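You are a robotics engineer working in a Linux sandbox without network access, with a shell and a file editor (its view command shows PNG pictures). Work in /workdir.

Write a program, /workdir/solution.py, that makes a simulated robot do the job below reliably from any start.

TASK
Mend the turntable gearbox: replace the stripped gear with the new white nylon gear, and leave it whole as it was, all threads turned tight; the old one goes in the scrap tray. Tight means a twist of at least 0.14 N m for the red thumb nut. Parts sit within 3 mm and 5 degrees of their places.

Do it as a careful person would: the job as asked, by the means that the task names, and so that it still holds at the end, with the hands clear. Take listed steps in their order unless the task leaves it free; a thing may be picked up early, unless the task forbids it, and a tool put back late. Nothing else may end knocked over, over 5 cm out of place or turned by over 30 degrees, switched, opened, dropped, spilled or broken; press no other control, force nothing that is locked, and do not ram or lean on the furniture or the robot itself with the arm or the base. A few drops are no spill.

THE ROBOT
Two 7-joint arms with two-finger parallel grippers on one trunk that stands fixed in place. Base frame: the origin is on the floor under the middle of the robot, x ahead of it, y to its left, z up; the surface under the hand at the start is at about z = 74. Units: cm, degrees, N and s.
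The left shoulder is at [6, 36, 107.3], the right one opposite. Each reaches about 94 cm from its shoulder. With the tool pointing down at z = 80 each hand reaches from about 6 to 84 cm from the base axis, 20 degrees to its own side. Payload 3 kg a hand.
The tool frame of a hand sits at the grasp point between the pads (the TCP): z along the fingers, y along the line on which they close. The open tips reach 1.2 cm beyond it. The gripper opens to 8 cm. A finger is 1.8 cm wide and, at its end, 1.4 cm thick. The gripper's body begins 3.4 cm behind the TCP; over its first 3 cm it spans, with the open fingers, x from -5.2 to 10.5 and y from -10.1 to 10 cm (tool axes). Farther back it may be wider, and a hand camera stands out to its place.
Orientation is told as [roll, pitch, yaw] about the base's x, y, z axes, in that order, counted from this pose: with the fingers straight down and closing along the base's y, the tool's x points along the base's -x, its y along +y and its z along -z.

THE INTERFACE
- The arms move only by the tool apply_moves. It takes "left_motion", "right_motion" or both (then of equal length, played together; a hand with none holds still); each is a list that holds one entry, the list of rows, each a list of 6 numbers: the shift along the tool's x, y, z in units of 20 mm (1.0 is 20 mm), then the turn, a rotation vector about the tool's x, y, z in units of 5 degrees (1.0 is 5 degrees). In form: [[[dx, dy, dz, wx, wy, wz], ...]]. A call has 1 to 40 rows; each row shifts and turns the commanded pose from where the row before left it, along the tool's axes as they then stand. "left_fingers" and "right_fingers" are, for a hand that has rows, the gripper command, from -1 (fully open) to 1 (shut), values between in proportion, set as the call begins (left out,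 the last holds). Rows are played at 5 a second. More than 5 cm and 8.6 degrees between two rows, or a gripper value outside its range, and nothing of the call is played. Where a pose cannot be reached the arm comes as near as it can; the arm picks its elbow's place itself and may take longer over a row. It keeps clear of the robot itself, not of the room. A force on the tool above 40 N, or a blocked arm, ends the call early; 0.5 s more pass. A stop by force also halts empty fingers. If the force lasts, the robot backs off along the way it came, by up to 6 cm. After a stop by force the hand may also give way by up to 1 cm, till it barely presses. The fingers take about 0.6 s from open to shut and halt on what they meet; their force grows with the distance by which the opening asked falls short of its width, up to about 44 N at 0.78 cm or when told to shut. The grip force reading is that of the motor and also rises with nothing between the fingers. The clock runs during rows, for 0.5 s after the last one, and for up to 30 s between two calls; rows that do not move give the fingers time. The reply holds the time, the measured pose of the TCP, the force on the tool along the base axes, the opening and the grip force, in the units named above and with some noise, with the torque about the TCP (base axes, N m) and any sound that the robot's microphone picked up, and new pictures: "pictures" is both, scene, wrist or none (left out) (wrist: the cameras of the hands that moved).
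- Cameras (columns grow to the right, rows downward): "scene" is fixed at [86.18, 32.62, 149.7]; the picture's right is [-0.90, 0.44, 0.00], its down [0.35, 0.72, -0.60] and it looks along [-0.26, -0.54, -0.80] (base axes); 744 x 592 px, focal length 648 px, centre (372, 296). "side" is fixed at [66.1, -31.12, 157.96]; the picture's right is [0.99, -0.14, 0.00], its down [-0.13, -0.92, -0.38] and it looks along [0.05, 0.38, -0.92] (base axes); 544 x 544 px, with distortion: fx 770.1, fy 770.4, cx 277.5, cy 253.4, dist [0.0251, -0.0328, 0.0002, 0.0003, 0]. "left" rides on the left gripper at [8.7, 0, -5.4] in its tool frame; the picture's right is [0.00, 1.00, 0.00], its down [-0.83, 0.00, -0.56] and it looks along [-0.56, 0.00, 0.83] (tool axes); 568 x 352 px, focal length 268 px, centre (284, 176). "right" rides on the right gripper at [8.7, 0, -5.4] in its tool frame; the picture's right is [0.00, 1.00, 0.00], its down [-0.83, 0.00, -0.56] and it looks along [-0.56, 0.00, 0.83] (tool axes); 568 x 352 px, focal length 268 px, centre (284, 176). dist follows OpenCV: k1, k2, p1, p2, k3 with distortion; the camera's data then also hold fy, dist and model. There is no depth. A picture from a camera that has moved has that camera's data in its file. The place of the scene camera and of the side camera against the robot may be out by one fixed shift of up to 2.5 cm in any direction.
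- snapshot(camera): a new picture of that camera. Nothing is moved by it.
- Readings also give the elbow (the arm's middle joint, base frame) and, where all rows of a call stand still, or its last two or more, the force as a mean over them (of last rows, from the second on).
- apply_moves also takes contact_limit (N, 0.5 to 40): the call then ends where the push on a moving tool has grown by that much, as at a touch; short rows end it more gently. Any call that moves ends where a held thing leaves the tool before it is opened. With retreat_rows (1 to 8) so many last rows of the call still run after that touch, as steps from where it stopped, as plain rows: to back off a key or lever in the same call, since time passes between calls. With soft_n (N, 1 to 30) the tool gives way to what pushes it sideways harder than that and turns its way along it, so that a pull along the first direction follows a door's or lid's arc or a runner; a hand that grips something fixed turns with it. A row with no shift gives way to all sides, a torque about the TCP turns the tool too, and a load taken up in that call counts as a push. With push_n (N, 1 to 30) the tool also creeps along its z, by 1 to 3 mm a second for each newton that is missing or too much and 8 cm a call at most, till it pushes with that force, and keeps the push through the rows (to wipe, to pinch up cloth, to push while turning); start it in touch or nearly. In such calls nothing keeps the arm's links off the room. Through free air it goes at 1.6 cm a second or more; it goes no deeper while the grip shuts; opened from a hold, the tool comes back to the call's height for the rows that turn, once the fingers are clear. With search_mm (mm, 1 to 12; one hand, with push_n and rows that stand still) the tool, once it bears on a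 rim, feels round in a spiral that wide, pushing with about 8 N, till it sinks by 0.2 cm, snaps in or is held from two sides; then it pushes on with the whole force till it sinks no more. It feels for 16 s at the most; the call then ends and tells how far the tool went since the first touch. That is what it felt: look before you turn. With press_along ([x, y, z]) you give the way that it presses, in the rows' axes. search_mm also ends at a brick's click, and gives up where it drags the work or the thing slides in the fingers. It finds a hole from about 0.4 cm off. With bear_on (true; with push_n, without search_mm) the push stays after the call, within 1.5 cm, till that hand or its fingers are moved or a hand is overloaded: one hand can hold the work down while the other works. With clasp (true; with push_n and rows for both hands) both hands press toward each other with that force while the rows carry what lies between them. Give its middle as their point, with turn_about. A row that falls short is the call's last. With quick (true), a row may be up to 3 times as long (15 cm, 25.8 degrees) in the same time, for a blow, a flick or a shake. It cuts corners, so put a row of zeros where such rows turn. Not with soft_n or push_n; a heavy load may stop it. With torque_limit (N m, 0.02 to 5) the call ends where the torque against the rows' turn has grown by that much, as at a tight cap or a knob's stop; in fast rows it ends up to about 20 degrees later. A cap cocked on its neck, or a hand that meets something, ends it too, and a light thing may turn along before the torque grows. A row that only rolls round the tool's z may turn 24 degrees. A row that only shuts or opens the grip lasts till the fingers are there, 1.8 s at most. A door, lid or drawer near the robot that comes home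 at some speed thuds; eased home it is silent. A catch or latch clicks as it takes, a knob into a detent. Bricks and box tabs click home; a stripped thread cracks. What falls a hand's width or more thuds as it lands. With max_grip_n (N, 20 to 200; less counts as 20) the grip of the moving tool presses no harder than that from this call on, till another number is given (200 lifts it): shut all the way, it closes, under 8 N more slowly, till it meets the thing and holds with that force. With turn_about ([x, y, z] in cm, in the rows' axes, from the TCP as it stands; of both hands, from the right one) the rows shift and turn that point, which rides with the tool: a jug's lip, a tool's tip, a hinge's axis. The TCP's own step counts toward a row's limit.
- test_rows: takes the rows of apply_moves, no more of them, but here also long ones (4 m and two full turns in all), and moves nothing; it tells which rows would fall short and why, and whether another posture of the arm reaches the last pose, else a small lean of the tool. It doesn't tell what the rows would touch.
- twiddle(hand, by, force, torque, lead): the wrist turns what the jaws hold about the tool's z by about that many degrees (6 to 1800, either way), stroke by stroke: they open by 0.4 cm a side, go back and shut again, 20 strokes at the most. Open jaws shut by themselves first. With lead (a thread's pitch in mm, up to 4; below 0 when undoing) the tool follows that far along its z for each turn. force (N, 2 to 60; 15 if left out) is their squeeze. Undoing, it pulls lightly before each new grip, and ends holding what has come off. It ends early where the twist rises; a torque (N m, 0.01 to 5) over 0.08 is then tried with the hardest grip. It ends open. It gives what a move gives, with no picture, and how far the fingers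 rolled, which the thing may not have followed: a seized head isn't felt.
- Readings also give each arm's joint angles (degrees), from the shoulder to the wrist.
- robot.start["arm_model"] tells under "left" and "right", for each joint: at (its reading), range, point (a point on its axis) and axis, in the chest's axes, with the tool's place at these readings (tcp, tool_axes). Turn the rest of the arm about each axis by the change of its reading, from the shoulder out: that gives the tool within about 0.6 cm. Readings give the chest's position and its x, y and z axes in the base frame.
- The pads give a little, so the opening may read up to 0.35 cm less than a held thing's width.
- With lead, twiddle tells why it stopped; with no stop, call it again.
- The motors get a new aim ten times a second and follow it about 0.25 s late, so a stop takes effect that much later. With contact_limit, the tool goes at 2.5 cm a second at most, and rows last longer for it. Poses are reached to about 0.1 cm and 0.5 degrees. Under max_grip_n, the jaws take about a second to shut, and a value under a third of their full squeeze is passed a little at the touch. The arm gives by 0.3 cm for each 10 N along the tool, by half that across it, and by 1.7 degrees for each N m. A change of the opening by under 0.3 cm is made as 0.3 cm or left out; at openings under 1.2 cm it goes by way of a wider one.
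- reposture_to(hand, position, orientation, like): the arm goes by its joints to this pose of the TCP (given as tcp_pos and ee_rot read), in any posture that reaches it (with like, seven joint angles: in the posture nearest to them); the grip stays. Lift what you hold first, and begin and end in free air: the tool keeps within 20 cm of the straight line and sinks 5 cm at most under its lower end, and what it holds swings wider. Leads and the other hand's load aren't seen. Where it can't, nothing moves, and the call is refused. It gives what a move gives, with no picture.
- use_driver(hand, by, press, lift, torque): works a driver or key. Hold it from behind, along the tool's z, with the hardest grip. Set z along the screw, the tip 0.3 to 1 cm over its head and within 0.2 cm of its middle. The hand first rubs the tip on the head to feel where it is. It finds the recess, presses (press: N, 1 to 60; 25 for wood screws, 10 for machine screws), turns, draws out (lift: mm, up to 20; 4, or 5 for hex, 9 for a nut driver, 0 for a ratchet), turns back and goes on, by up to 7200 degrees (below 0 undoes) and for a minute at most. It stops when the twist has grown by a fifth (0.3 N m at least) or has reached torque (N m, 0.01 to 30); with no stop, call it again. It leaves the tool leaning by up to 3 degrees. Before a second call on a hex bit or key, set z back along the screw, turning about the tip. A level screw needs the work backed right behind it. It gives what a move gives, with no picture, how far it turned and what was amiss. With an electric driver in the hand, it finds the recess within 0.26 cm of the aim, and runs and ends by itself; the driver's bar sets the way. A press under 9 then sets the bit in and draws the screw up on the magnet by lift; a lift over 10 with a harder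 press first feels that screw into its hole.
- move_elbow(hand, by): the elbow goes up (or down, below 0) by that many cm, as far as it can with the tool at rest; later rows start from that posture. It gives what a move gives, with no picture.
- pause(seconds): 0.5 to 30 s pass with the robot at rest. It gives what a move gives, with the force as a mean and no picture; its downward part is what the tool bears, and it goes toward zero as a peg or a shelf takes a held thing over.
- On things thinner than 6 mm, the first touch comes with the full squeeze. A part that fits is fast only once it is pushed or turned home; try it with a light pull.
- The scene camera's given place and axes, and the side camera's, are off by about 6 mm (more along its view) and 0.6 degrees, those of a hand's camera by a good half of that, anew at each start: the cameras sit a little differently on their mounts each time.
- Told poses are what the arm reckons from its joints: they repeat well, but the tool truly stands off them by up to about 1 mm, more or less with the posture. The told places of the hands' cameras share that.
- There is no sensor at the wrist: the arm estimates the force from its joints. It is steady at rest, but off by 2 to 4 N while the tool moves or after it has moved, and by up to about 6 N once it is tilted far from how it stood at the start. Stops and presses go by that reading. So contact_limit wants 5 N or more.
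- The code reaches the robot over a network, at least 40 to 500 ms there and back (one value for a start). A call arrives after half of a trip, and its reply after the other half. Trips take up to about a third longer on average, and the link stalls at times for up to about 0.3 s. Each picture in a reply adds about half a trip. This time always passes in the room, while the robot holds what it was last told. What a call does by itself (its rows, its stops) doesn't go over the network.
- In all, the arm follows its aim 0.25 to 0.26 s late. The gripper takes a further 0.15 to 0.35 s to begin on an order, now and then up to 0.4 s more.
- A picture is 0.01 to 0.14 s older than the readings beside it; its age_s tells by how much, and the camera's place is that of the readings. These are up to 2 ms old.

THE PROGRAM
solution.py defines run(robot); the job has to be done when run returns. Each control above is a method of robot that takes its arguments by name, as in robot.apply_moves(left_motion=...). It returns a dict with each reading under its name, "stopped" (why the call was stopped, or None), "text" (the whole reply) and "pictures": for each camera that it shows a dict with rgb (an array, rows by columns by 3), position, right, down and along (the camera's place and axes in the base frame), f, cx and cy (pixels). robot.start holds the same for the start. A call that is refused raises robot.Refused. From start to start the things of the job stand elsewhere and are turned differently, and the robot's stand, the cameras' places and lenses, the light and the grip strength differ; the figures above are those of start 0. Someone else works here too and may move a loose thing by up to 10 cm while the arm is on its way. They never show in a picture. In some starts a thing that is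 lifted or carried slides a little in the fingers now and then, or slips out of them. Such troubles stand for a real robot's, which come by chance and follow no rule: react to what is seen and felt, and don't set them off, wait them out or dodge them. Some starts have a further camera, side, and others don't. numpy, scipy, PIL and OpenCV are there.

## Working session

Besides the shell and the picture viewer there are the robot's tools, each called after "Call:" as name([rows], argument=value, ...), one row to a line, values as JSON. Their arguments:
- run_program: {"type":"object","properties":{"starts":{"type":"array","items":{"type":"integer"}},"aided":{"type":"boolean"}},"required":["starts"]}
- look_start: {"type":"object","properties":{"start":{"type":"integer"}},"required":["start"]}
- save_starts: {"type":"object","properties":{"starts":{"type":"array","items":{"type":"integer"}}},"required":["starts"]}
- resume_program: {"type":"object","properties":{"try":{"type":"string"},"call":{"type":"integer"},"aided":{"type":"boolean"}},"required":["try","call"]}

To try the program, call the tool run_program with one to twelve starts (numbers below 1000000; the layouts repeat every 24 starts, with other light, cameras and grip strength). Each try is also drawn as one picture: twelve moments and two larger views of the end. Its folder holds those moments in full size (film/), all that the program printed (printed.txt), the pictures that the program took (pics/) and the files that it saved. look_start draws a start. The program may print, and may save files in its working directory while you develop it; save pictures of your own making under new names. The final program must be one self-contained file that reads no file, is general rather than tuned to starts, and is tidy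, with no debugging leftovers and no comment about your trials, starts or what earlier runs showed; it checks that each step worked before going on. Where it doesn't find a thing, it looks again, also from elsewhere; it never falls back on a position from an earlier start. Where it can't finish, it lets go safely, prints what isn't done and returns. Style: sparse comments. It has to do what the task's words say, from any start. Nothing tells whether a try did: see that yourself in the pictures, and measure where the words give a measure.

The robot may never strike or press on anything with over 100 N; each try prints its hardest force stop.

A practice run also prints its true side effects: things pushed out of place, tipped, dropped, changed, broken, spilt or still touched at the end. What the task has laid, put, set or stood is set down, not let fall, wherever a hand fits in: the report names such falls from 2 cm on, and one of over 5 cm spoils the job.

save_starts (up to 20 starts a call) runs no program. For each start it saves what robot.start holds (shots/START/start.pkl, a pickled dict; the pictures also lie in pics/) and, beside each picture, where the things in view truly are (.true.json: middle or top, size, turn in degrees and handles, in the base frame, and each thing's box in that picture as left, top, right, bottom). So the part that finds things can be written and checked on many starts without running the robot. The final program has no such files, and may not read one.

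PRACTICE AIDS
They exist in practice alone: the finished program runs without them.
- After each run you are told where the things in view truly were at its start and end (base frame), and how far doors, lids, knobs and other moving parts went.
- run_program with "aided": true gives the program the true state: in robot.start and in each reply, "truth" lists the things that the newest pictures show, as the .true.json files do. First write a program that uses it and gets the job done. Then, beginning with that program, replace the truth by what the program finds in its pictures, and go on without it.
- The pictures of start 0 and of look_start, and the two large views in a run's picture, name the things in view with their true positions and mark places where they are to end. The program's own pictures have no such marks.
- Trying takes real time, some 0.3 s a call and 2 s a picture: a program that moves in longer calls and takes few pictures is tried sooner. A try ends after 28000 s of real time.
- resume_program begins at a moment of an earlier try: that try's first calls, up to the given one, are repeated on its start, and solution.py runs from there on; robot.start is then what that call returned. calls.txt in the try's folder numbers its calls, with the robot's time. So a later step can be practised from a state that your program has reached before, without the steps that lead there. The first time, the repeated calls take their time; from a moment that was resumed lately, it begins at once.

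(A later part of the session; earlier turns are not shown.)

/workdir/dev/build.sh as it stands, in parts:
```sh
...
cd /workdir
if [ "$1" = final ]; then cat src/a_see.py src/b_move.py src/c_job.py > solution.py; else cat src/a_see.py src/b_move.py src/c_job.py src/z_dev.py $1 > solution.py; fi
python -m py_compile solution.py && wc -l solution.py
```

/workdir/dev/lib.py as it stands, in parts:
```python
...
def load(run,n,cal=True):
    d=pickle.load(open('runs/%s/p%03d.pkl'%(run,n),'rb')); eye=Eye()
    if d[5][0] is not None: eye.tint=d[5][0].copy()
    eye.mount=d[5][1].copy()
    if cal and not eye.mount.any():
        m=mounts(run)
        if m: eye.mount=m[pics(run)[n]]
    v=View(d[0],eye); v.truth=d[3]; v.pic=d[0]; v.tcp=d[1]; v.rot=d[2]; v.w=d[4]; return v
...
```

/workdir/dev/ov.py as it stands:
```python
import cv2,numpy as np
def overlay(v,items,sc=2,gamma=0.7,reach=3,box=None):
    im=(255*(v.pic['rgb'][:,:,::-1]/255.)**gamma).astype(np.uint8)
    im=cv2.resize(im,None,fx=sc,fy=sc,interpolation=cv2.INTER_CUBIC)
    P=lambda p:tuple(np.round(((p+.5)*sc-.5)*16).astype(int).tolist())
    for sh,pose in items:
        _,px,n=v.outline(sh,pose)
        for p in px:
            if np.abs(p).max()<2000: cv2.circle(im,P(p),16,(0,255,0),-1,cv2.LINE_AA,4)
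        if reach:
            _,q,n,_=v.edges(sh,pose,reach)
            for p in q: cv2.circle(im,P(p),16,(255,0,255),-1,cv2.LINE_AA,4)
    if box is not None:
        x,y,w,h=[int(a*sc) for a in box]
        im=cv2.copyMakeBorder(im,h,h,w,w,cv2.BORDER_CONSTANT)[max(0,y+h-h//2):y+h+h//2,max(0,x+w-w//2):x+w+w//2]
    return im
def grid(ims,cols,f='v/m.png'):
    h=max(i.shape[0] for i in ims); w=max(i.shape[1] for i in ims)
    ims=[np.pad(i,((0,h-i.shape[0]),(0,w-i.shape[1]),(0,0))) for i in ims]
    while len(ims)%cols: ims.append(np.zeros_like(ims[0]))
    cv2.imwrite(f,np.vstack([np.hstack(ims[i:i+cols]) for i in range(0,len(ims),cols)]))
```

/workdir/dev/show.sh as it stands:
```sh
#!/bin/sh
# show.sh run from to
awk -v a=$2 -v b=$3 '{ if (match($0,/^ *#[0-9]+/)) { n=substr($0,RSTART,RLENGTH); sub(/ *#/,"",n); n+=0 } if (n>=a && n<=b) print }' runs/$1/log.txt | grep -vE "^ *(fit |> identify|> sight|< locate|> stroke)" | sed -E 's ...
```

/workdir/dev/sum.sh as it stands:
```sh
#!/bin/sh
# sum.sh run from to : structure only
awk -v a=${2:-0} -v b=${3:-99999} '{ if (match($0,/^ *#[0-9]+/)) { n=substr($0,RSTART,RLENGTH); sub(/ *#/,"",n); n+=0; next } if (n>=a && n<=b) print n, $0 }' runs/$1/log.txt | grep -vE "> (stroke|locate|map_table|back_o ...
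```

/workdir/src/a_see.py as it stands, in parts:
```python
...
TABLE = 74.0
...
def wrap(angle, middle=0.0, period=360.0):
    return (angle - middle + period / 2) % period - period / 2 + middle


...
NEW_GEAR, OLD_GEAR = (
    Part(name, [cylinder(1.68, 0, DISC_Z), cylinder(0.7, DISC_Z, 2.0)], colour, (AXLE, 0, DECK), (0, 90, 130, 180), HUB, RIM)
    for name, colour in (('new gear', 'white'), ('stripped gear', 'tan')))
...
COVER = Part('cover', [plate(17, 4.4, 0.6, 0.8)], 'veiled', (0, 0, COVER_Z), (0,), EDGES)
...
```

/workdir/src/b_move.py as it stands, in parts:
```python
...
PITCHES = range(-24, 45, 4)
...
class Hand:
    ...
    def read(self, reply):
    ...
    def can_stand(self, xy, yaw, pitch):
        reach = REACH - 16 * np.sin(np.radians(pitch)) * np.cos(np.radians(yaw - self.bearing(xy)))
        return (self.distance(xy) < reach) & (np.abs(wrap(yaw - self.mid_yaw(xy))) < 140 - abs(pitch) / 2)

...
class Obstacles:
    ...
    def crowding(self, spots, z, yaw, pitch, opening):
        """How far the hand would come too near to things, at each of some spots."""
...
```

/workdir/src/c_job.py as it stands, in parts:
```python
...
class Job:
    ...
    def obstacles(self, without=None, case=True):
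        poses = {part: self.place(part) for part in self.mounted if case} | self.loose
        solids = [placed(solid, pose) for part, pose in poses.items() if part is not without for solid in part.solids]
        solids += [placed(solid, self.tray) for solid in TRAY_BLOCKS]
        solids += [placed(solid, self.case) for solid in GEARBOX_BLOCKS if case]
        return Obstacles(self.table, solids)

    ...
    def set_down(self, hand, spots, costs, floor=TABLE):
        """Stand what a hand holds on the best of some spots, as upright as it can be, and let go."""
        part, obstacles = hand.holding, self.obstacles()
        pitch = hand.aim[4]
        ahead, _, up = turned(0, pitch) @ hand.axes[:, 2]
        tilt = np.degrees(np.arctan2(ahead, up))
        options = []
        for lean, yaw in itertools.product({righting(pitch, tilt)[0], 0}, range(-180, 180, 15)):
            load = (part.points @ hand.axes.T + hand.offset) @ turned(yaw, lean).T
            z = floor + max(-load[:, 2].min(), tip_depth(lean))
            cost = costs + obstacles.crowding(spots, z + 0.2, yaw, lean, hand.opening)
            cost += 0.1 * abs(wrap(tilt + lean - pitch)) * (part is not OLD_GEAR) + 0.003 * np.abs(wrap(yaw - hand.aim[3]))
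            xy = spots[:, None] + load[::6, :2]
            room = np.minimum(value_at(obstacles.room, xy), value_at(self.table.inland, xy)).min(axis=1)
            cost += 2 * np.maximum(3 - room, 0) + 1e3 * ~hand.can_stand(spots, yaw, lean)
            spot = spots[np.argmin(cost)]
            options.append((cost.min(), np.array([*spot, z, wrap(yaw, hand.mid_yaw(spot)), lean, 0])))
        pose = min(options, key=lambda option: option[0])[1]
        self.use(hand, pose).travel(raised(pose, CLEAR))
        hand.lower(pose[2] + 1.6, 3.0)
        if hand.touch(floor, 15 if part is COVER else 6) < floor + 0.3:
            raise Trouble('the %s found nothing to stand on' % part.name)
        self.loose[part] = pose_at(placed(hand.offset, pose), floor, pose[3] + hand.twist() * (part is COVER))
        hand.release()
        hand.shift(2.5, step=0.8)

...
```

```bash
cd /workdir && timeout 550 python dev/t33.py 032_start12 032_start15 032_start21 032_start14 2>&1 | cut -c1-170 | tail -50
```

```text
2_start12 45 second nut 1s seen T0.90 d0.16 t0/0
2_start12 49 new gear 4s seen T0.98 d0.14 t0/0 | f0.61(87,18,75) | f0.60(69,34,78)
2_start12 55 new gear 1s seen T0.97 d0.14 t0/0
2_start12 65 stripped gear 1s seen T0.70 d0.21 t1/0
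2_start12 69 new gear 1s seen T0.97 d0.10 t0/0
2_start12 73 new gear 1s seen T0.97 d0.09 t0/0
2_start12 87 first nut 1s seen T0.87 d0.11 t0/0
2_start12 95 first nut 2s seen T0.89 d0.13 t0/0 | T0.85 d0.13 t180/180
2_start12 99 first nut 2s seen T0.82 d0.12 t180/180 | T0.58 d0.20 t0/0
2_start12 105 first nut 1s seen T0.91 d0.11 t90/90
2_start12 111 first nut 1s seen T0.81 d0.10 t180/180
2_start12 117 first nut 1s seen T0.82 d0.15 t179/180
2_start12 123 first nut 1s seen T0.82 d0.11 t180/180
2_start12 129 first nut 1s seen T0.89 d0.09 t90/90
2_start12 135 first nut 1s seen T0.93 d0.06 t89/90
2_start12 143 first nut 1s seen T0.90 d0.06 t90/90
2_start12 149 first nut 1s seen T0.91 d0.04 t89/90
2_start12 155 first nut 1s seen T0.95 d0.13 t50/53
2_start12 161 first nut 1s seen T0.82 d0.10 t0/0
2_start12 172 second nut 1s seen T0.93 d0.13 t0/0
2_start15 17 new gear 4s seen T0.96 d0.04 t0/0 | f0.59(70,29,79) | f0.53(87,13,75)
2_start15 26 first nut 1s seen T0.86 d0.12 t0/0
2_start15 33 second nut 1s seen T0.90 d0.11 t0/0
2_start15 37 new gear 4s seen T0.96 d0.04 t0/0 | f0.59(70,29,79) | f0.56(86,13,76)
2_start15 43 new gear 1s seen T0.96 d0.10 t0/0
2_start15 49 cover 1s seen T0.89 d0.13 t17/18
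2_start15 53 cover 1s seen T0.89 d0.04 t17/18
2_start15 57 cover 0s seen T0.89 d0.08 t17/18
2_start15 61 cover 1s seen T0.88 d0.10 t17/18
2_start15 65 cover 1s seen T0.89 d0.11 t17/18
2_start21 17 new gear 4s seen T0.98 d0.13 t0/0 | f0.53(87,13,76) | f0.56(69,29,78)
2_start21 26 first nut 1s seen T0.94 d0.11 t0/0
2_start21 33 second nut 1s seen T0.93 d0.16 t0/0
2_start21 37 new gear 4s seen T0.98 d0.17 t0/0 | f0.53(86,13,76) | f0.59(69,29,78)
2_start21 43 new gear 1s seen T0.97 d0.19 t0/0
2_start21 53 stripped gear 1s seen T0.81 d0.18 t3/0
2_start21 57 new gear 1s seen T0.98 d0.08 t0/0
2_start21 71 first nut 1s seen T0.93 d0.08 t0/0
2_start21 82 second nut 1s seen T0.93 d0.16 t0/0
2_start14 17 new gear 3s seen T0.96 d0.12 t0/0 | f0.52(86,14,76)
2_start14 26 first nut 1s seen T0.89 d0.10 t0/0
2_start14 33 second nut 1s seen T0.88 d0.13 t0/0
2_start14 37 new gear 3s seen T0.97 d0.10 t0/0 | f0.53(86,14,76)
2_start14 42 new gear 3s seen T0.96 d0.11 t0/0 | f0.63(69,29,78)
2_start14 46 new gear 3s seen T0.95 d0.07 t0/0 | f0.60(86,14,75) | f0.53(69,29,79)
2_start14 52 new gear 3s seen T0.96 d0.10 t0/0 | f0.63(69,29,78) | f0.53(86,14,75)
2_start14 62 stripped gear 1s seen T0.74 d0.28 t0/0
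2_start14 66 new gear 2s seen T0.98 d0.08 t0/0 | f0.39(69,29,79)
2_start14 80 first nut 2s seen T0.86 d0.09 t0/0 | T0.47 d0.08 t0/0
2_start14 91 second nut 1s seen T0.85 d0.13 t0/0
```

Call:
run_program(starts=[15,13,17,19,20,22], aided=true)

```text
start 15: the program ran to its end; ended at 2178 s after 1108 calls; force stops 0; side effects: none; picture: runs/035_start15/film.png
truly, at the start (base frame, cm): gearbox case middle [68.2, 3.3, 77.4], turned -8.0 degrees; brass gear middle [65.0, 2.0, 78.4], turned -8.0 degrees; white nylon gear middle [73.8, 17.3, 75.0], turned -25.0 degrees; black gear middle [71.6, 1.0, 78.4], turned -8.0 degrees; gearbox cover middle [68.0, 1.6, 79.8], turned -8.0 degrees; red thumb nut middle [60.8, 2.6, 80.9], turned -8.0 degrees; red thumb nut middle [75.1, 0.5, 80.9], turned -8.0 degrees; stripped gear middle [68.3, 1.5, 78.4], turned -8.0 degrees; scrap tray top [71.3, -13.5, 74.4], turned -92.0 degrees; blue t-shirt middle [74.5, 33.4, 76.6], its own corners (two of the hem, then the upper outer ends) [[65.7, 38.1, 74.2], [77.3, 26.3, 74.2], [79.2, 28.5, 75.6], [72.3, 40.8, 74.1]], the middle of its top edge [85.2, 27.0, 74.8], 20% lying open; scrap tray middle [71.3, -13.5, 75.4], turned -92.0 degrees; rack jaw middle [88.5, 12.5, 76.5], turned 165.0 degrees; orange t-shirt middle [76.5, -31.5, 76.6], its own corners (two of the hem, then the upper outer ends) [[77.9, -21.6, 74.2], [70.8, -36.6, 74.2], [73.5, -37.6, 75.6], [82.7, -26.9, 74.1]], the middle of its top edge [74.1, -43.8, 74.8], 20% lying open; folded teal t-shirt middle [73.4, 58.1, 77.1], turned -89.0 degrees; folded teal t-shirt middle [73.7, 57.3, 75.0], turned -91.0 degrees
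truly, at the end (base frame, cm): gearbox case middle [68.1, 3.4, 77.4], turned -9.0 degrees; brass gear middle [64.9, 2.1, 78.4], turned -9.0 degrees; white nylon gear middle [68.2, 1.6, 78.4], turned -78.0 degrees; black gear middle [71.5, 1.1, 78.4], turned -9.0 degrees; gearbox cover middle [67.9, 1.6, 79.8], turned -9.0 degrees; red thumb nut middle [60.7, 2.7, 80.9], turned 129.0 degrees; red thumb nut middle [75.0, 0.5, 80.9], turned -146.0 degrees; stripped gear middle [71.2, -13.4, 75.4], turned -30.0 degrees; scrap tray top [71.3, -13.5, 74.4], turned -92.0 degrees; blue t-shirt middle [74.5, 33.4, 76.6], its own corners (two of the hem, then the upper outer ends) [[65.7, 38.1, 74.2], [77.3, 26.3, 74.2], [79.2, 28.5, 75.6], [72.3, 40.8, 74.1]], the middle of its top edge [85.2, 27.0, 74.8], 20% lying open; orange t-shirt middle [76.5, -31.5, 76.6], its own corners (two of the hem, then the upper outer ends) [[77.9, -21.6, 74.2], [70.8, -36.6, 74.2], [73.5, -37.6, 75.6], [82.7, -26.9, 74.1]], the middle of its top edge [74.1, -43.8, 74.8], 20% lying open; folded teal t-shirt middle [73.4, 58.1, 77.1], turned -89.0 degrees; scrap tray middle [71.3, -13.5, 75.4], turned -92.0 degrees; folded teal t-shirt middle [73.7, 57.3, 75.0], turned -91.0 degrees
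T#307 take_cover_off: the cover slipped out of the left hand
T#593 bring: the cover cannot be set ready

start 13: the program ran to its end; ended at 2925 s after 1529 calls; force stops 0; side effects: none; picture: runs/035_start13/film.png
truly, at the start (base frame, cm): gearbox case middle [67.0, 10.6, 77.4], turned 6.0 degrees; brass gear middle [64.2, 8.5, 78.4], turned 6.0 degrees; white nylon gear middle [79.1, 22.2, 75.0], turned -2.0 degrees; black gear middle [70.9, 9.2, 78.4], turned 6.0 degrees; gearbox cover middle [67.2, 8.8, 79.8], turned 6.0 degrees; red thumb nut middle [60.1, 8.1, 80.9], turned 6.0 degrees; red thumb nut middle [74.4, 9.5, 80.9], turned 6.0 degrees; stripped gear middle [67.5, 8.9, 78.4], turned 6.0 degrees; scrap tray top [77.8, -5.0, 74.4], turned 41.0 degrees; blue t-shirt middle [74.5, 38.4, 76.6], its own corners (two of the hem, then the upper outer ends) [[65.7, 43.1, 74.2], [77.3, 31.3, 74.2], [79.2, 33.5, 75.6], [72.3, 45.8, 74.1]], the middle of its top edge [85.2, 32.0, 74.8], 20% lying open; orange t-shirt middle [76.5, -26.5, 76.6], its own corners (two of the hem, then the upper outer ends) [[77.9, -16.6, 74.2], [70.8, -31.6, 74.2], [73.5, -32.6, 75.6], [82.7, -21.9, 74.1]], the middle of its top edge [74.1, -38.8, 74.8], 20% lying open; scrap tray middle [77.8, -5.0, 75.4], turned 41.0 degrees
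truly, at the end (base frame, cm): gearbox case middle [67.1, 10.7, 77.4], turned 5.0 degrees; brass gear middle [64.3, 8.6, 78.4], turned 5.0 degrees; white nylon gear middle [67.4, 3.3, 75.0], turned -25.0 degrees; black gear middle [71.0, 9.2, 78.4], turned 5.0 degrees; gearbox cover middle [67.3, 8.9, 79.8], turned 5.0 degrees; red thumb nut middle [66.1, -5.3, 74.8], turned 6.0 degrees; red thumb nut middle [63.8, -9.9, 74.8], turned -155.0 degrees; stripped gear middle [67.6, 8.9, 78.4], turned 5.0 degrees; scrap tray top [77.8, -5.0, 74.4], turned 41.0 degrees; blue t-shirt middle [74.5, 38.4, 76.6], its own corners (two of the hem, then the upper outer ends) [[65.7, 43.1, 74.2], [77.3, 31.3, 74.2], [79.2, 33.5, 75.6], [72.3, 45.8, 74.1]], the middle of its top edge [85.2, 32.0, 74.8], 20% lying open; orange t-shirt middle [76.5, -26.5, 76.6], its own corners (two of the hem, then the upper outer ends) [[77.9, -16.6, 74.2], [70.8, -31.6, 74.2], [73.5, -32.6, 75.6], [82.7, -21.9, 74.1]], the middle of its top edge [74.1, -38.8, 74.8], 20% lying open
T#270 set_down: the new gear slipped out of the left hand
T#616 bring: the new gear cannot be set ready
T#912 bring: the new gear cannot be set ready
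T#1216 bring: the new gear cannot be set ready
Stopped because the new gear slipped out of the left hand. Not done: fetch the new gear, take the cover off, put the stripped gear in the tray, fit the new gear, put the cover on, put the first nut on tight, put the second nut on tight, put the gearbox back in its place.

start 17: the program ran to its end; ended at 1560 s after 741 calls; force stops 0; side effects: none; picture: runs/035_start17/film.png
truly, at the start (base frame, cm): gearbox case middle [69.1, -2.1, 77.4], turned 11.0 degrees; brass gear middle [66.5, -4.4, 78.4], turned 11.0 degrees; white nylon gear middle [74.4, 13.9, 75.0], turned -16.0 degrees; black gear middle [73.1, -3.1, 78.4], turned 11.0 degrees; gearbox cover middle [69.5, -3.8, 79.8], turned 11.0 degrees; red thumb nut middle [62.4, -5.2, 80.9], turned 11.0 degrees; red thumb nut middle [76.5, -2.5, 80.9], turned 11.0 degrees; stripped gear middle [69.8, -3.8, 78.4], turned 11.0 degrees; scrap tray top [69.9, -17.2, 74.4], turned -79.0 degrees; orange t-shirt middle [76.5, -36.5, 76.6], its own corners (two of the hem, then the upper outer ends) [[77.9, -26.6, 74.2], [70.8, -41.6, 74.2], [73.5, -42.6, 75.6], [82.7, -31.9, 74.1]], the middle of its top edge [74.1, -48.8, 74.8], 20% lying open; scrap tray middle [69.9, -17.2, 75.4], turned -79.0 degrees; blue t-shirt middle [74.5, 28.4, 76.6], its own corners (two of the hem, then the upper outer ends) [[65.7, 33.1, 74.2], [77.3, 21.3, 74.2], [79.2, 23.5, 75.6], [72.3, 35.8, 74.1]], the middle of its top edge [85.2, 22.0, 74.8], 20% lying open
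truly, at the end (base frame, cm): gearbox case middle [69.1, -2.0, 77.4], turned 11.0 degrees; brass gear middle [66.5, -4.3, 78.4], turned 11.0 degrees; white nylon gear middle [69.7, -3.7, 78.4], turned -99.0 degrees; black gear middle [73.1, -3.0, 78.4], turned 11.0 degrees; gearbox cover middle [69.4, -3.8, 79.8], turned 11.0 degrees; red thumb nut middle [62.4, -5.1, 80.9], turned 68.0 degrees; red thumb nut middle [76.5, -2.4, 80.9], turned -7.0 degrees; stripped gear middle [69.8, -17.0, 75.4], turned -29.0 degrees; scrap tray top [70.0, -17.2, 74.4], turned -79.0 degrees; blue t-shirt middle [74.5, 28.4, 76.6], its own corners (two of the hem, then the upper outer ends) [[65.7, 33.1, 74.2], [77.3, 21.3, 74.2], [79.2, 23.5, 75.6], [72.3, 35.8, 74.1]], the middle of its top edge [85.2, 22.0, 74.8], 20% lying open; orange t-shirt middle [76.5, -36.5, 76.6], its own corners (two of the hem, then the upper outer ends) [[77.9, -26.6, 74.2], [70.8, -41.6, 74.2], [73.5, -42.6, 75.6], [82.7, -31.9, 74.1]], the middle of its top edge [74.1, -48.8, 74.8], 20% lying open; scrap tray middle [70.0, -17.2, 75.4], turned -79.0 degrees; folded teal t-shirt middle [73.4, 53.1, 77.1], turned -89.0 degrees; folded teal t-shirt middle [73.7, 52.3, 75.0], turned -91.0 degrees
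T#263 set_down: the second nut slipped out of the right hand

start 19: the program ran to its end; ended at 1263 s after 649 calls; force stops 0; side effects: none; picture: runs/035_start19/film.png
truly, at the start (base frame, cm): gearbox case middle [69.9, -3.9, 77.4], turned 23.0 degrees; brass gear middle [67.8, -6.7, 78.4], turned 23.0 degrees; white nylon gear middle [72.6, 8.4, 75.0], turned -33.0 degrees; black gear middle [74.0, -4.1, 78.4], turned 23.0 degrees; gearbox cover middle [70.5, -5.6, 79.8], turned 23.0 degrees; red thumb nut middle [63.9, -8.3, 80.9], turned 23.0 degrees; red thumb nut middle [77.2, -2.8, 80.9], turned 23.0 degrees; stripped gear middle [70.8, -5.4, 78.4], turned 23.0 degrees; scrap tray top [68.3, -20.2, 74.4], turned -82.0 degrees; scrap tray middle [68.3, -20.2, 75.4], turned -82.0 degrees; orange t-shirt middle [76.5, -36.5, 76.6], its own corners (two of the hem, then the upper outer ends) [[77.9, -26.6, 74.2], [70.8, -41.6, 74.2], [73.5, -42.6, 75.6], [82.7, -31.9, 74.1]], the middle of its top edge [74.1, -48.8, 74.8], 20% lying open; blue t-shirt middle [74.5, 28.4, 76.6], its own corners (two of the hem, then the upper outer ends) [[65.7, 33.1, 74.2], [77.3, 21.3, 74.2], [79.2, 23.5, 75.6], [72.3, 35.8, 74.1]], the middle of its top edge [85.2, 22.0, 74.8], 20% lying open; rack jaw middle [88.5, 7.5, 76.5], turned 165.0 degrees
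truly, at the end (base frame, cm): gearbox case middle [69.9, -3.9, 77.4], turned 22.0 degrees; brass gear middle [67.8, -6.7, 78.4], turned 23.0 degrees; white nylon gear middle [70.9, -5.5, 78.4], turned -97.0 degrees; black gear middle [74.0, -4.2, 78.4], turned 23.0 degrees; gearbox cover middle [70.6, -5.6, 79.8], turned 22.0 degrees; red thumb nut middle [63.9, -8.3, 80.9], turned -119.0 degrees; red thumb nut middle [77.2, -2.8, 80.9], turned -72.0 degrees; stripped gear middle [68.1, -20.4, 75.4], turned -60.0 degrees; scrap tray top [68.3, -20.2, 74.4], turned -82.0 degrees; scrap tray middle [68.3, -20.2, 75.4], turned -82.0 degrees; blue t-shirt middle [74.5, 28.4, 76.6], its own corners (two of the hem, then the upper outer ends) [[65.7, 33.1, 74.2], [77.3, 21.3, 74.2], [79.2, 23.5, 75.6], [72.3, 35.8, 74.1]], the middle of its top edge [85.2, 22.0, 74.8], 20% lying open; orange t-shirt middle [76.5, -36.5, 76.6], its own corners (two of the hem, then the upper outer ends) [[77.9, -26.6, 74.2], [70.8, -41.6, 74.2], [73.5, -42.6, 75.6], [82.7, -31.9, 74.1]], the middle of its top edge [74.1, -48.8, 74.8], 20% lying open; folded teal t-shirt middle [73.4, 53.1, 77.1], turned -89.0 degrees; folded teal t-shirt middle [73.7, 52.3, 75.0], turned -91.0 degrees

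start 20: the program ran to its end; ended at 1534 s after 720 calls; force stops 0; side effects: none; picture: runs/035_start20/film.png
truly, at the start (base frame, cm): gearbox case middle [75.2, -5.2, 77.4], turned -1.0 degrees; brass gear middle [72.2, -7.0, 78.4], turned -1.0 degrees; white nylon gear middle [76.3, 6.0, 75.0], turned 8.0 degrees; black gear middle [78.9, -7.1, 78.4], turned -1.0 degrees; gearbox cover middle [75.2, -7.0, 79.8], turned -1.0 degrees; red thumb nut middle [68.0, -6.9, 80.9], turned -1.0 degrees; red thumb nut middle [82.4, -7.2, 80.9], turned -1.0 degrees; stripped gear middle [75.5, -7.0, 78.4], turned -1.0 degrees; scrap tray top [83.3, -20.8, 74.4], turned -100.0 degrees; blue t-shirt middle [79.5, 23.4, 76.6], its own corners (two of the hem, then the upper outer ends) [[70.7, 28.1, 74.2], [82.3, 16.3, 74.2], [84.2, 18.5, 75.6], [77.3, 30.8, 74.1]], the middle of its top edge [90.2, 17.0, 74.8], 20% lying open; orange t-shirt middle [81.5, -41.5, 76.6], its own corners (two of the hem, then the upper outer ends) [[82.9, -31.6, 74.2], [75.8, -46.6, 74.2], [78.5, -47.6, 75.6], [87.7, -36.9, 74.1]], the middle of its top edge [79.1, -53.8, 74.8], 20% lying open; scrap tray middle [83.3, -20.8, 75.4], turned -100.0 degrees; folded teal t-shirt middle [78.4, 48.1, 77.1], turned -89.0 degrees; folded teal t-shirt middle [78.7, 47.3, 75.0], turned -91.0 degrees
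truly, at the end (base frame, cm): gearbox case middle [75.2, -5.2, 77.4], turned -1.0 degrees; brass gear middle [72.1, -6.9, 78.4], turned -2.0 degrees; white nylon gear middle [75.4, -7.0, 78.4], turned -44.0 degrees; black gear middle [78.8, -7.1, 78.4], turned -1.0 degrees; gearbox cover middle [75.1, -7.0, 79.8], turned -1.0 degrees; red thumb nut middle [67.9, -6.8, 80.9], turned -25.0 degrees; red thumb nut middle [82.3, -7.2, 80.9], turned -3.0 degrees; stripped gear middle [81.8, -20.5, 75.4], turned -23.0 degrees; scrap tray top [83.4, -20.7, 74.4], turned -100.0 degrees; folded teal t-shirt middle [78.4, 48.1, 77.1], turned -89.0 degrees; blue t-shirt middle [79.5, 23.4, 76.6], its own corners (two of the hem, then the upper outer ends) [[70.7, 28.1, 74.2], [82.3, 16.3, 74.2], [84.2, 18.5, 75.6], [77.3, 30.8, 74.1]], the middle of its top edge [90.2, 17.0, 74.8], 20% lying open; orange t-shirt middle [81.5, -41.5, 76.6], its own corners (two of the hem, then the upper outer ends) [[82.9, -31.6, 74.2], [75.8, -46.6, 74.2], [78.5, -47.6, 75.6], [87.7, -36.9, 74.1]], the middle of its top edge [79.1, -53.8, 74.8], 20% lying open; folded teal t-shirt middle [78.7, 47.3, 75.0], turned -91.0 degrees; scrap tray middle [83.4, -20.7, 75.4], turned -100.0 degrees
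T#360 set_down: the stripped gear slipped out of the right hand

start 22: the program ran to its end; ended at 1688 s after 790 calls; force stops 0; side effects: none; picture: runs/035_start22/film.png
truly, at the start (base frame, cm): gearbox case middle [68.4, -9.1, 77.4], turned 5.0 degrees; brass gear middle [65.6, -11.1, 78.4], turned 5.0 degrees; white nylon gear middle [74.3, 6.4, 75.0], turned -11.0 degrees; black gear middle [72.2, -10.6, 78.4], turned 5.0 degrees; gearbox cover middle [68.5, -10.9, 79.8], turned 5.0 degrees; red thumb nut middle [61.4, -11.5, 80.9], turned 5.0 degrees; red thumb nut middle [75.7, -10.3, 80.9], turned 5.0 degrees; stripped gear middle [68.8, -10.9, 78.4], turned 5.0 degrees; scrap tray top [68.9, -28.2, 74.4], turned -97.0 degrees; blue t-shirt middle [74.5, 23.4, 76.6], its own corners (two of the hem, then the upper outer ends) [[65.7, 28.1, 74.2], [77.3, 16.3, 74.2], [79.2, 18.5, 75.6], [72.3, 30.8, 74.1]], the middle of its top edge [85.2, 17.0, 74.8], 20% lying open; scrap tray middle [68.9, -28.2, 75.4], turned -97.0 degrees; folded teal t-shirt middle [73.4, 48.1, 77.1], turned -89.0 degrees; folded teal t-shirt middle [73.7, 47.3, 75.0], turned -91.0 degrees; rack jaw middle [88.5, 2.5, 76.5], turned 165.0 degrees
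truly, at the end (base frame, cm): gearbox case middle [68.5, -9.2, 77.4], turned 4.0 degrees; brass gear middle [65.6, -11.2, 78.4], turned 5.0 degrees; white nylon gear middle [68.9, -10.9, 78.4], turned -95.0 degrees; black gear middle [72.3, -10.7, 78.4], turned 4.0 degrees; gearbox cover middle [68.6, -11.0, 79.8], turned 4.0 degrees; red thumb nut middle [61.4, -11.5, 80.9], turned -26.0 degrees; red thumb nut middle [75.8, -10.4, 80.9], turned -123.0 degrees; stripped gear middle [68.7, -28.3, 75.4], turned -60.0 degrees; scrap tray top [68.9, -28.2, 74.4], turned -97.0 degrees; scrap tray middle [68.9, -28.2, 75.4], turned -97.0 degrees; folded teal t-shirt middle [73.4, 48.1, 77.1], turned -89.0 degrees; blue t-shirt middle [74.5, 23.4, 76.6], its own corners (two of the hem, then the upper outer ends) [[65.7, 28.1, 74.2], [77.3, 16.3, 74.2], [79.2, 18.5, 75.6], [72.3, 30.8, 74.1]], the middle of its top edge [85.2, 17.0, 74.8], 20% lying open; orange t-shirt middle [76.5, -41.5, 76.6], its own corners (two of the hem, then the upper outer ends) [[77.9, -31.6, 74.2], [70.8, -46.6, 74.2], [73.5, -47.6, 75.6], [82.7, -36.9, 74.1]], the middle of its top edge [74.1, -53.8, 74.8], 20% lying open; folded teal t-shirt middle [73.7, 47.3, 75.0], turned -91.0 degrees
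T#369 pick: the new gear has been moved
T#626 start_nut: the second nut slipped out of the right hand
```

```bash
cd /workdir && dev/sum.sh 035_start13 250 460 190; grep -c FAULT runs/035_start19/log.txt; head -1 runs/035_start19/log.txt
```

```text
254 score [79.15 22.42 74. 59.56 0. 0. ] 0.97
254 score [ 85.58 18.54 75.68 338.08 90. 0. ] 0.56
254 score [ 69.78 33.72 79.42 142.36 121.82 20.83] 0.53
254 < examine [79.15 22.42 74. 59.56 0. 0. ] centre [79.15 22.42 75. ]
254 approach left False 3.37 [ 79.15 22.42 76.43 -75. 20. 0. ]
254 approach right False inf None
254 approach right True inf None
254 > pick left new gear
254 approach left False 3.37 [ 79.15 22.42 76.43 -75. 20. 0. ]
265 > set_down left arr arr
267 FAULT drop new gear
270 TROUBLE set_down the new gear slipped out of the left hand
270 > bring new gear right
270 > find new gear
270 > examine new gear [72.92 8.91 74. 0. 0. 0. ]
283 score [ 86.67 18.25 75.82 333.66 130. 0. ] 0.40
295 score [ 85.78 18.78 77.04 333.66 104.88 0. ] 0.53
295 > survey False
320 < map_table case [67.27 8.98 4.83] tray [77.89 -4.75 41.1 ] leads {'new gear': [([62.14, 26.34, 75.5 ]), ([ 70.72, -23.1 , 78.6 ]), ([69.85, 34.39, 78.3 ])], 'first nut': [([66.03, -5.25
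320 > examine new gear [62.14 26.34 75.5 6.99 0. 0. ]
333 score [ 62.04 26.46 75.82 17.13 130. 0. ] 0.97
333 score [ 85.73 17.88 75.82 427.41 130. 0. ] 0.60
333 score [ 69.4 35.08 79.98 354.11 144.14 -3.72] 0.43
333 < examine [ 62.04 26.46 75.82 17.13 130. 0. ] centre [62.77 26.69 75.18]
333 approach left False 5.27 [ 62.3 26.54 75.7 17.13 -16. 0. ]
333 approach right False 6.29 [ 62.3 26.54 75.78 189.63 32. 0. ]
333 > pick left new gear
333 approach left False 5.27 [ 62.3 26.54 75.7 17.13 -16. 0. ]
346 > set_down left arr arr
357 > find new gear
357 > examine new gear [62.08 -0.67 74. 45. 0. 0. ]
372 score [ 61.92 -0.8 75.82 405.5 130. 0. ] 0.99
372 < examine [ 61.92 -0.8 75.82 405.5 130. 0. ] centre [62.46 -0.25 75.18]
372 approach left False 4.74 [ 62.11 -0.61 75.73 -134.5 20. 0. ]
372 approach right False 5.37 [ 62.11 -0.61 75.73 45.5 -20. 0. ]
372 > pick left new gear
372 approach left False 4.74 [ 62.11 -0.61 75.73 -134.5 20. 0. ]
388 > set_down left arr arr
399 > find new gear
399 > examine new gear [ 63.55 -0.81 74. -105. 0. 0. ]
414 score [ 63.63 -0.29 75.82 77.97 130. 0. ] 0.98
414 < examine [ 63.63 -0.29 75.82 77.97 130. 0. ] centre [63.79 0.46 75.18]
414 approach left False 4.46 [ 63.69 -0.03 75.7 -102.03 16. 0. ]
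414 approach right False 4.77 [63.69 -0.03 75.61 77.97 -8. 0. ]
414 > pick left new gear
414 approach left False 4.46 [ 63.69 -0.03 75.7 -102.03 16. 0. ]
425 > set_down left arr arr
436 > find new gear
436 > examine new gear [ 63.61 -0.33 74. -105. 0. 0. ]
451 score [ 63.1 0.65 75.82 421.84 130. 0. ] 0.98
451 score [ 67.77 8.75 79.78 122.13 177.02 28.27] 0.32
451 < examine [ 63.1 0.65 75.82 421.84 130. 0. ] centre [63.47 1.33 75.18]
451 approach left False 5.51 [ 63.23 0.89 75.73 -110.66 20. 0. ]
451 approach right False 6.00 [ 63.23 0.89 75.7 69.34 -16. 0. ]
451 > pick left new gear
451 approach left False 5.51 [ 63.23 0.89 75.73 -110.66 20. 0. ]
1
START 19
```

```bash
cd /workdir && dev/show.sh 035_start13 346 357 170; dev/show.sh 035_start13 380 399 170; dev/sum.sh 035_start15 300 640 150 | grep -vE "score|> find|> examine|> set_down"
```

```text
#346 634 l [62.26, 26.56, 77.17] [0.1, -15.9, 17.2] F -2.5 0.1 -1.6 w 3.41 44.1 
> set_down left arr arr
#347 636 l [62.25, 26.53, 85.47] [0.1, -16.0, 17.2] F -1.2 0.6 -1.8 w 3.4 43.4 
#348 637 l [62.3, 26.51, 85.52] [-0.1, -0.1, 17.1] F -1.7 -0.3 -1.2 w 3.4 43.4 
#349 640 l [62.23, -0.43, 85.44] [-0.1, -0.1, 44.9] F -2.3 1.9 0.1 w 3.38 42.8 
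#350 642 l [62.24, -0.46, 85.56] [0.0, -24.2, 44.8] F -1.2 2.1 -1.3 w 3.38 43.2 
#351 646 l [62.21, -0.51, 77.31] [0.0, -24.2, 44.8] F -1.6 0.3 -0.3 w 3.38 42.6 contact_limit=10.00 
#353 PIC 63 left HELD nylon [ 0.21 0.02 -0.56] tilt 122 white(62.5, -0.2, 76.9, -121.0, 122)
#354 651 l [62.16, -0.52, 75.84] [0.0, -24.2, 44.8] F -1.5 0.6 0.4 w 3.38 43.2 contact_limit=6.00 STOP 16 contact
#355 652 l [62.16, -0.53, 75.83] [0.0, -24.2, 44.8] F -1.4 0.9 0.5 w 3.38 42.6 contact_limit=6.00 STOP 4 contact
#356 654 l [62.16, -0.53, 75.83] [0.0, -24.2, 44.8] F -1.3 0.5 0.1 w 4.99 0.0 fingers=-0.25 
#357 655 l [62.15, -0.5, 78.3] [0.0, -24.2, 44.8] F -0.8 0.1 -1.8 w 4.99 0.0 
> find new gear
> examine new gear [62.08 -0.67 74. 45. 0. 0. ]
#380 706 l [62.17, -0.58, 75.72] [-0.1, 19.5, -134.3] F -1.2 1.1 0.0 w 4.99 0.1 
#381 707 l [62.09, -0.65, 75.71] [-0.1, 20.0, -134.8] F -1.1 0.5 -1.4 w 4.99 0.1 
#382 708 l [62.08, -0.64, 75.74] [0.3, 20.0, -134.3] F -1.4 1.2 -0.7 w 4.99 0.1 
#383 710 l [62.16, -0.56, 75.76] [0.3, 20.0, -134.3] F -0.9 0.7 -0.5 w 4.99 0.1 
#384 711 l [62.08, -0.65, 75.69] [-0.3, 20.0, -134.5] F -0.7 1.7 -0.5 w 4.99 0.2 
#385 712 l [62.18, -0.56, 75.76] [-0.3, 20.0, -134.5] F -1.8 1.4 -0.9 w 4.99 0.0 
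#386 713 l [62.07, -0.66, 75.75] [0.1, 20.0, -134.7] F -1.9 1.5 -0.4 w 4.99 0.0 
#387 715 l [62.07, -0.66, 75.75] [0.1, 20.0, -134.7] F -1.9 1.4 -0.5 w 3.38 44.3 max_grip_n=40.00 fingers=1.00 
#388 716 l [62.08, -0.58, 77.19] [0.1, 20.0, -134.7] F -0.6 1.0 -2.0 w 3.38 43.9 
> set_down left arr arr
#389 718 l [61.99, -0.58, 85.47] [0.1, 20.0, -134.7] F -0.5 1.0 -2.2 w 3.38 44.1 
#390 719 l [61.97, -0.61, 85.51] [0.3, -0.1, -134.7] F -1.4 0.7 0.1 w 3.38 43.7 
#391 721 l [63.53, -0.61, 85.46] [0.2, 0.0, -105.6] F -2.8 0.5 -0.4 w 3.38 44.1 
#392 723 l [63.57, -0.6, 85.49] [0.3, 44.0, -104.7] F -0.8 1.3 -1.1 w 3.38 44.0 
#393 727 l [63.56, -0.67, 77.41] [0.3, 44.0, -104.8] F -0.5 2.6 0.1 w 3.38 43.5 contact_limit=10.00 
#395 PIC 69 left HELD nylon [-0.4 -0.07 -0.68] tilt 106 white(63.7, 0.1, 77.2, -80.0, 106)
#396 733 l [63.6, -0.62, 75.83] [0.2, 44.0, -104.8] F -0.7 1.5 0.8 w 3.38 44.3 contact_limit=6.00 STOP 17 contact
#397 734 l [63.61, -0.64, 75.83] [0.2, 44.0, -104.8] F -0.9 1.6 0.9 w 3.38 44.0 contact_limit=6.00 STOP 4 contact
#398 735 l [63.61, -0.64, 75.82] [0.2, 44.0, -104.8] F -0.7 1.7 0.5 w 4.99 0.1 fingers=-0.25 
#399 736 l [63.59, -0.64, 78.31] [0.2, 43.9, -104.8] F -0.7 1.9 -1.8 w 4.99 0.0 
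> find new gear
> examine new gear [ 63.55 -0.81 74. -105. 0. 0. ]
304 FAULT drop cover
307 TROUBLE take_cover_off the cover slipped out of the left hand
307 > take_cover_off
307 > bring cover left right
331 < examine [68.09 7.81 76.78 20.89 10.88 -6.82] centre [68.13 7.86 77.08]
331 approach left False 2.95 [73.64 9.96 76.6 20.89 20. 0. ]
331 approach right False 17.12 [68.13 7.86 77.78 20.89 8. 0. ]
331 > pick left cover
331 approach left False 2.95 [73.64 9.96 76.6 20.89 20. 0. ]
364 < examine [ 72.54 12.99 74. 344.56 0. 0. ] centre [72.54 12.99 74.3 ]
364 approach left False 7.92 [ 69.64 13.79 75.49 -15.44 8. 0. ]
364 approach right False 14.73 [ 69.64 13.79 75.58 164.56 16. 0. ]
364 approach left True 17.44 [ 72.54 12.99 75.38 -15.44 0. 0. ]
364 approach right True inf None
364 > pick left cover
364 approach left False 7.92 [ 69.64 13.79 75.49 -15.44 8. 0. ]
399 < examine [ 57.64 -13.39 74. -89.96 0. 0. ] centre [ 57.64 -13.39 74.3 ]
399 approach left False 0.39 [ 57.65 -16.39 75.38 -89.96 0. 0. ]
399 approach right False 0.68 [ 57.65 -16.39 75.49 90.04 8. 0. ]
399 approach left True 12.69 [ 57.64 -13.39 75.38 -89.96 0. 0. ]
399 approach right True 12.73 [ 57.64 -13.39 75.38 90.04 0. 0. ]
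399 > pick left cover
399 approach left False 0.39 [ 57.65 -16.39 75.38 -89.96 0. 0. ]
435 < examine [ 60.59 -10.7 74.77 82.14 0. -20.45] centre [ 60.49 -10.68 75.05]
435 approach left False 3.50 [ 59.67 -16.63 75.38 -97.86 0. 0. ]
435 approach right False 3.21 [60.9 -7.71 75.38 82.14 0. 0. ]
435 > pick right cover
435 approach right False 3.21 [60.9 -7.71 75.38 82.14 0. 0. ]
472 < examine [ 59.5 -12.19 74. 269.05 0. 0. ] centre [ 59.5 -12.19 74.3 ]
472 approach left False 0.39 [ 59.45 -15.19 75.38 -90.95 0. 0. ]
472 approach right False 0.42 [59.55 -9.19 75.38 89.05 0. 0. ]
472 approach left True 12.70 [ 59.5 -12.19 75.38 -90.95 0. 0. ]
472 approach right True 12.73 [ 59.5 -12.19 75.38 89.05 0. 0. ]
472 > pick left cover
472 approach left False 0.39 [ 59.45 -15.19 75.38 -90.95 0. 0. ]
511 < examine [ 59.45 -13.83 74. -89.95 0. 0. ] centre [ 59.45 -13.83 74.3 ]
511 approach left False 0.39 [ 59.45 -16.83 75.38 -89.95 0. 0. ]
511 approach right False 0.72 [59.45 -7.83 75.38 90.05 0. 0. ]
511 approach left True 12.69 [ 59.45 -13.83 75.38 -89.95 0. 0. ]
511 approach right True 12.74 [ 59.45 -13.83 75.38 90.05 0. 0. ]
511 > pick left cover
511 approach left False 0.39 [ 59.45 -16.83 75.38 -89.95 0. 0. ]
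548 < examine [ 59.45 -13.85 74. -89.71 0. 0. ] centre [ 59.45 -13.85 74.3 ]
548 approach left False 0.75 [ 59.48 -19.85 75.44 -89.71 -4. 0. ]
548 approach right False 0.73 [59.42 -7.85 75.38 90.29 0. 0. ]
548 approach right True 12.74 [ 59.45 -13.85 75.38 90.29 0. 0. ]
548 approach left True 12.69 [ 59.45 -13.85 75.38 -89.71 0. 0. ]
548 > pick right cover
548 approach right False 0.73 [59.42 -7.85 75.38 90.29 0. 0. ]
582 < examine [ 60.92 -13.91 74. 269.99 0. 0. ] centre [ 60.92 -13.91 74.3 ]
582 approach left False 2.75 [ 60.92 -13.91 75.54 -90.01 -12. 0. ]
582 approach right False 1.44 [60.92 -7.91 75.49 89.99 -8. 0. ]
582 approach right True 6.77 [ 60.92 -13.91 75.38 89.99 0. 0. ]
582 approach left True 6.70 [ 60.92 -13.91 75.38 -90.01 0. 0. ]
582 > pick right cover
582 approach right False 1.44 [60.92 -7.91 75.49 89.99 -8. 0. ]
593 TROUBLE bring the cover cannot be set ready
594 > take_cover_off
594 > bring cover left right
618 < examine [ 61.02 -13.93 74. 269.81 0. 0. ] centre [ 61.02 -13.93 74.3 ]
618 approach left False 2.75 [ 61.02 -13.93 75.54 -90.19 -12. 0. ]
618 approach right False 2.02 [61.04 -7.93 75.49 89.81 8. 0. ]
618 approach right True 6.77 [ 61.02 -13.93 75.38 89.81 0. 0. ]
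618 approach left True 6.70 [ 61.02 -13.93 75.38 -90.19 0. 0. ]
618 > pick right cover
618 approach right False 2.02 [61.04 -7.93 75.49 89.81 8. 0. ]
```

```bash
cd /workdir && grep -n -A8 FAULT runs/035_start19/log.txt | cut -c1-200
```

```text
366:  FAULT drop cover
367-  #310 565 l  [62.47, 22.17, 85.52] [-0.1, -0.1, -56.3] F [-1.0, -1.9, 0.7] w 4.94 0.0 fingers=-0.24 
368-  #311 566 l  [62.47, 22.19, 85.57] [-0.1, 0.0, -56.2] F [-1.1, -2.0, 0.9] w 4.35 38.7 fingers=1.00 
369-  #312 568 l  [59.14, 34.1, 85.52] [-0.1, -0.2, -89.9] F [-0.2, 0.0, -0.2] w 4.35 38.6  
370-> scrap_old_gear
371-  > locate_tray right
372-    #313 571 r  [67.96, -20.42, 89.31] [0.4, 0.2, 14.3] F [-2.8, 1.4, 0.7] w 3.59 0.1  
373-    #315 PIC 49 right cover(59.2, 34.1, 85.7, -90.0, 1)
374-  > lift_off right stripped gear 2.20 3.20
```

```bash
cd /workdir && python - <<'EOF'
def sub(path, old, new, n=1):
    s = open(path).read()
    assert s.count(old) == n, (path, old, s.count(old))
    open(path, 'w').write(s.replace(old, new))
sub('src/c_job.py', '''            cost = costs + obstacles.crowding(spots, z + 0.2, yaw, lean, hand.opening)
            cost += 0.1 * abs(wrap(tilt + lean - pitch)) * (part is not OLD_GEAR) + 0.003 * np.abs(wrap(yaw - hand.aim[3]))
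            xy = spots[:, None] + load[::6, :2]
''', '''            left = abs(wrap(tilt + lean - pitch)) * (part is not OLD_GEAR)
            cost = costs + obstacles.crowding(spots, z + 0.2, yaw, lean, hand.opening)
            cost += 0.1 * left + 0.003 * np.abs(wrap(yaw - hand.aim[3]))
            # Leave room to take it again, which for a part that tips over means at a full lean.
            middles = spots + load[:, :2].mean(axis=0)
            for again in [PITCHES[0], PITCHES[-1]] if left > 30 else [0] * (part is COVER):
                cost += obstacles.crowding(middles, TABLE + 1.6, yaw, again, hand.opening) + 3 * ~hand.can_stand(middles, yaw, again)
            xy = spots[:, None] + load[::6, :2]
''')
EOF
cat dev/lib.py | head -40; ls dev
```

```text
import sys,pickle,re,glob; sys.path.insert(0,'/workdir/src'); sys.path.insert(0,'/workdir/dev')
import numpy as np, cv2
src=''.join(open('/workdir/src/'+f).read() for f in ('a_see.py','b_move.py','c_job.py'))
exec(src,globals())
from ov import *
np.set_printoptions(precision=2,suppress=True,linewidth=200)
def mounts(run):
    for l in open('runs/%s/log.txt'%run):
        m=re.search(r'< calibrate .*mounts \[([^]]*)\] \[([^]]*)\]',l)
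        if m: return {'left':np.array(m[1].split(),float),'right':np.array(m[2].split(),float)}
def pics(run):
    return {int(m[1]):m[2] for m in (re.search(r'PIC (\d+) (\w+)',l) for l in open('runs/%s/log.txt'%run)) if m}
def load(run,n,cal=True):
    d=pickle.load(open('runs/%s/p%03d.pkl'%(run,n),'rb')); eye=Eye()
    if d[5][0] is not None: eye.tint=d[5][0].copy()
    eye.mount=d[5][1].copy()
    if cal and not eye.mount.any():
        m=mounts(run)
        if m: eye.mount=m[pics(run)[n]]
    v=View(d[0],eye); v.truth=d[3]; v.pic=d[0]; v.tcp=d[1]; v.rot=d[2]; v.w=d[4]; return v
def T(v,n): return [x for x in v.truth if x['name']==n and 'centre' in x]
def true_case(v):
    c=T(v,'gearbox case')[0]; p=pose_at(c['centre'],yaw=c['yaw']); p[:2]=along(p,0,-1.8); return p
def crop_at(v,p,half=40,sc=3,gamma=0.8,items=()):
    px=v.project(np.array(p,float)[None])[0]
    if not v.shows(px[None])[0]: return None
    return overlay(v,items,sc,gamma,0,(px[0],px[1],2*half,2*half))
def label(im,t):
    im=im.copy(); cv2.putText(im,t,(3,14),0,0.45,(255,255,255),1,cv2.LINE_AA); return im
base.py
build.sh
c_job_v1.py
crop.py
e1.py
e10.py
e11.py
e2.py
e3.py
e4.py
e5.py
e6.py
e7.py
e8.py
e9.py
f_drop.py
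finder.py
held.py
lib.py
lint.py
locerr.py
mont.py
ov.py
show.sh
src_v1
src_v2
sum.sh
t1.py
t2.py
t20.py
t21.py
t22.py
t23.py
t24.py
t25.py
t26.py
t27.py
t28.py
t29.py
t3.py
t30.py
t31.py
t32.py
t33.py
t34.py
t35.py
t36.py
t37.py
t38.py
t39.py
t4.py
t5.py
t6.py
t7.py
t8.py
t9.py
```

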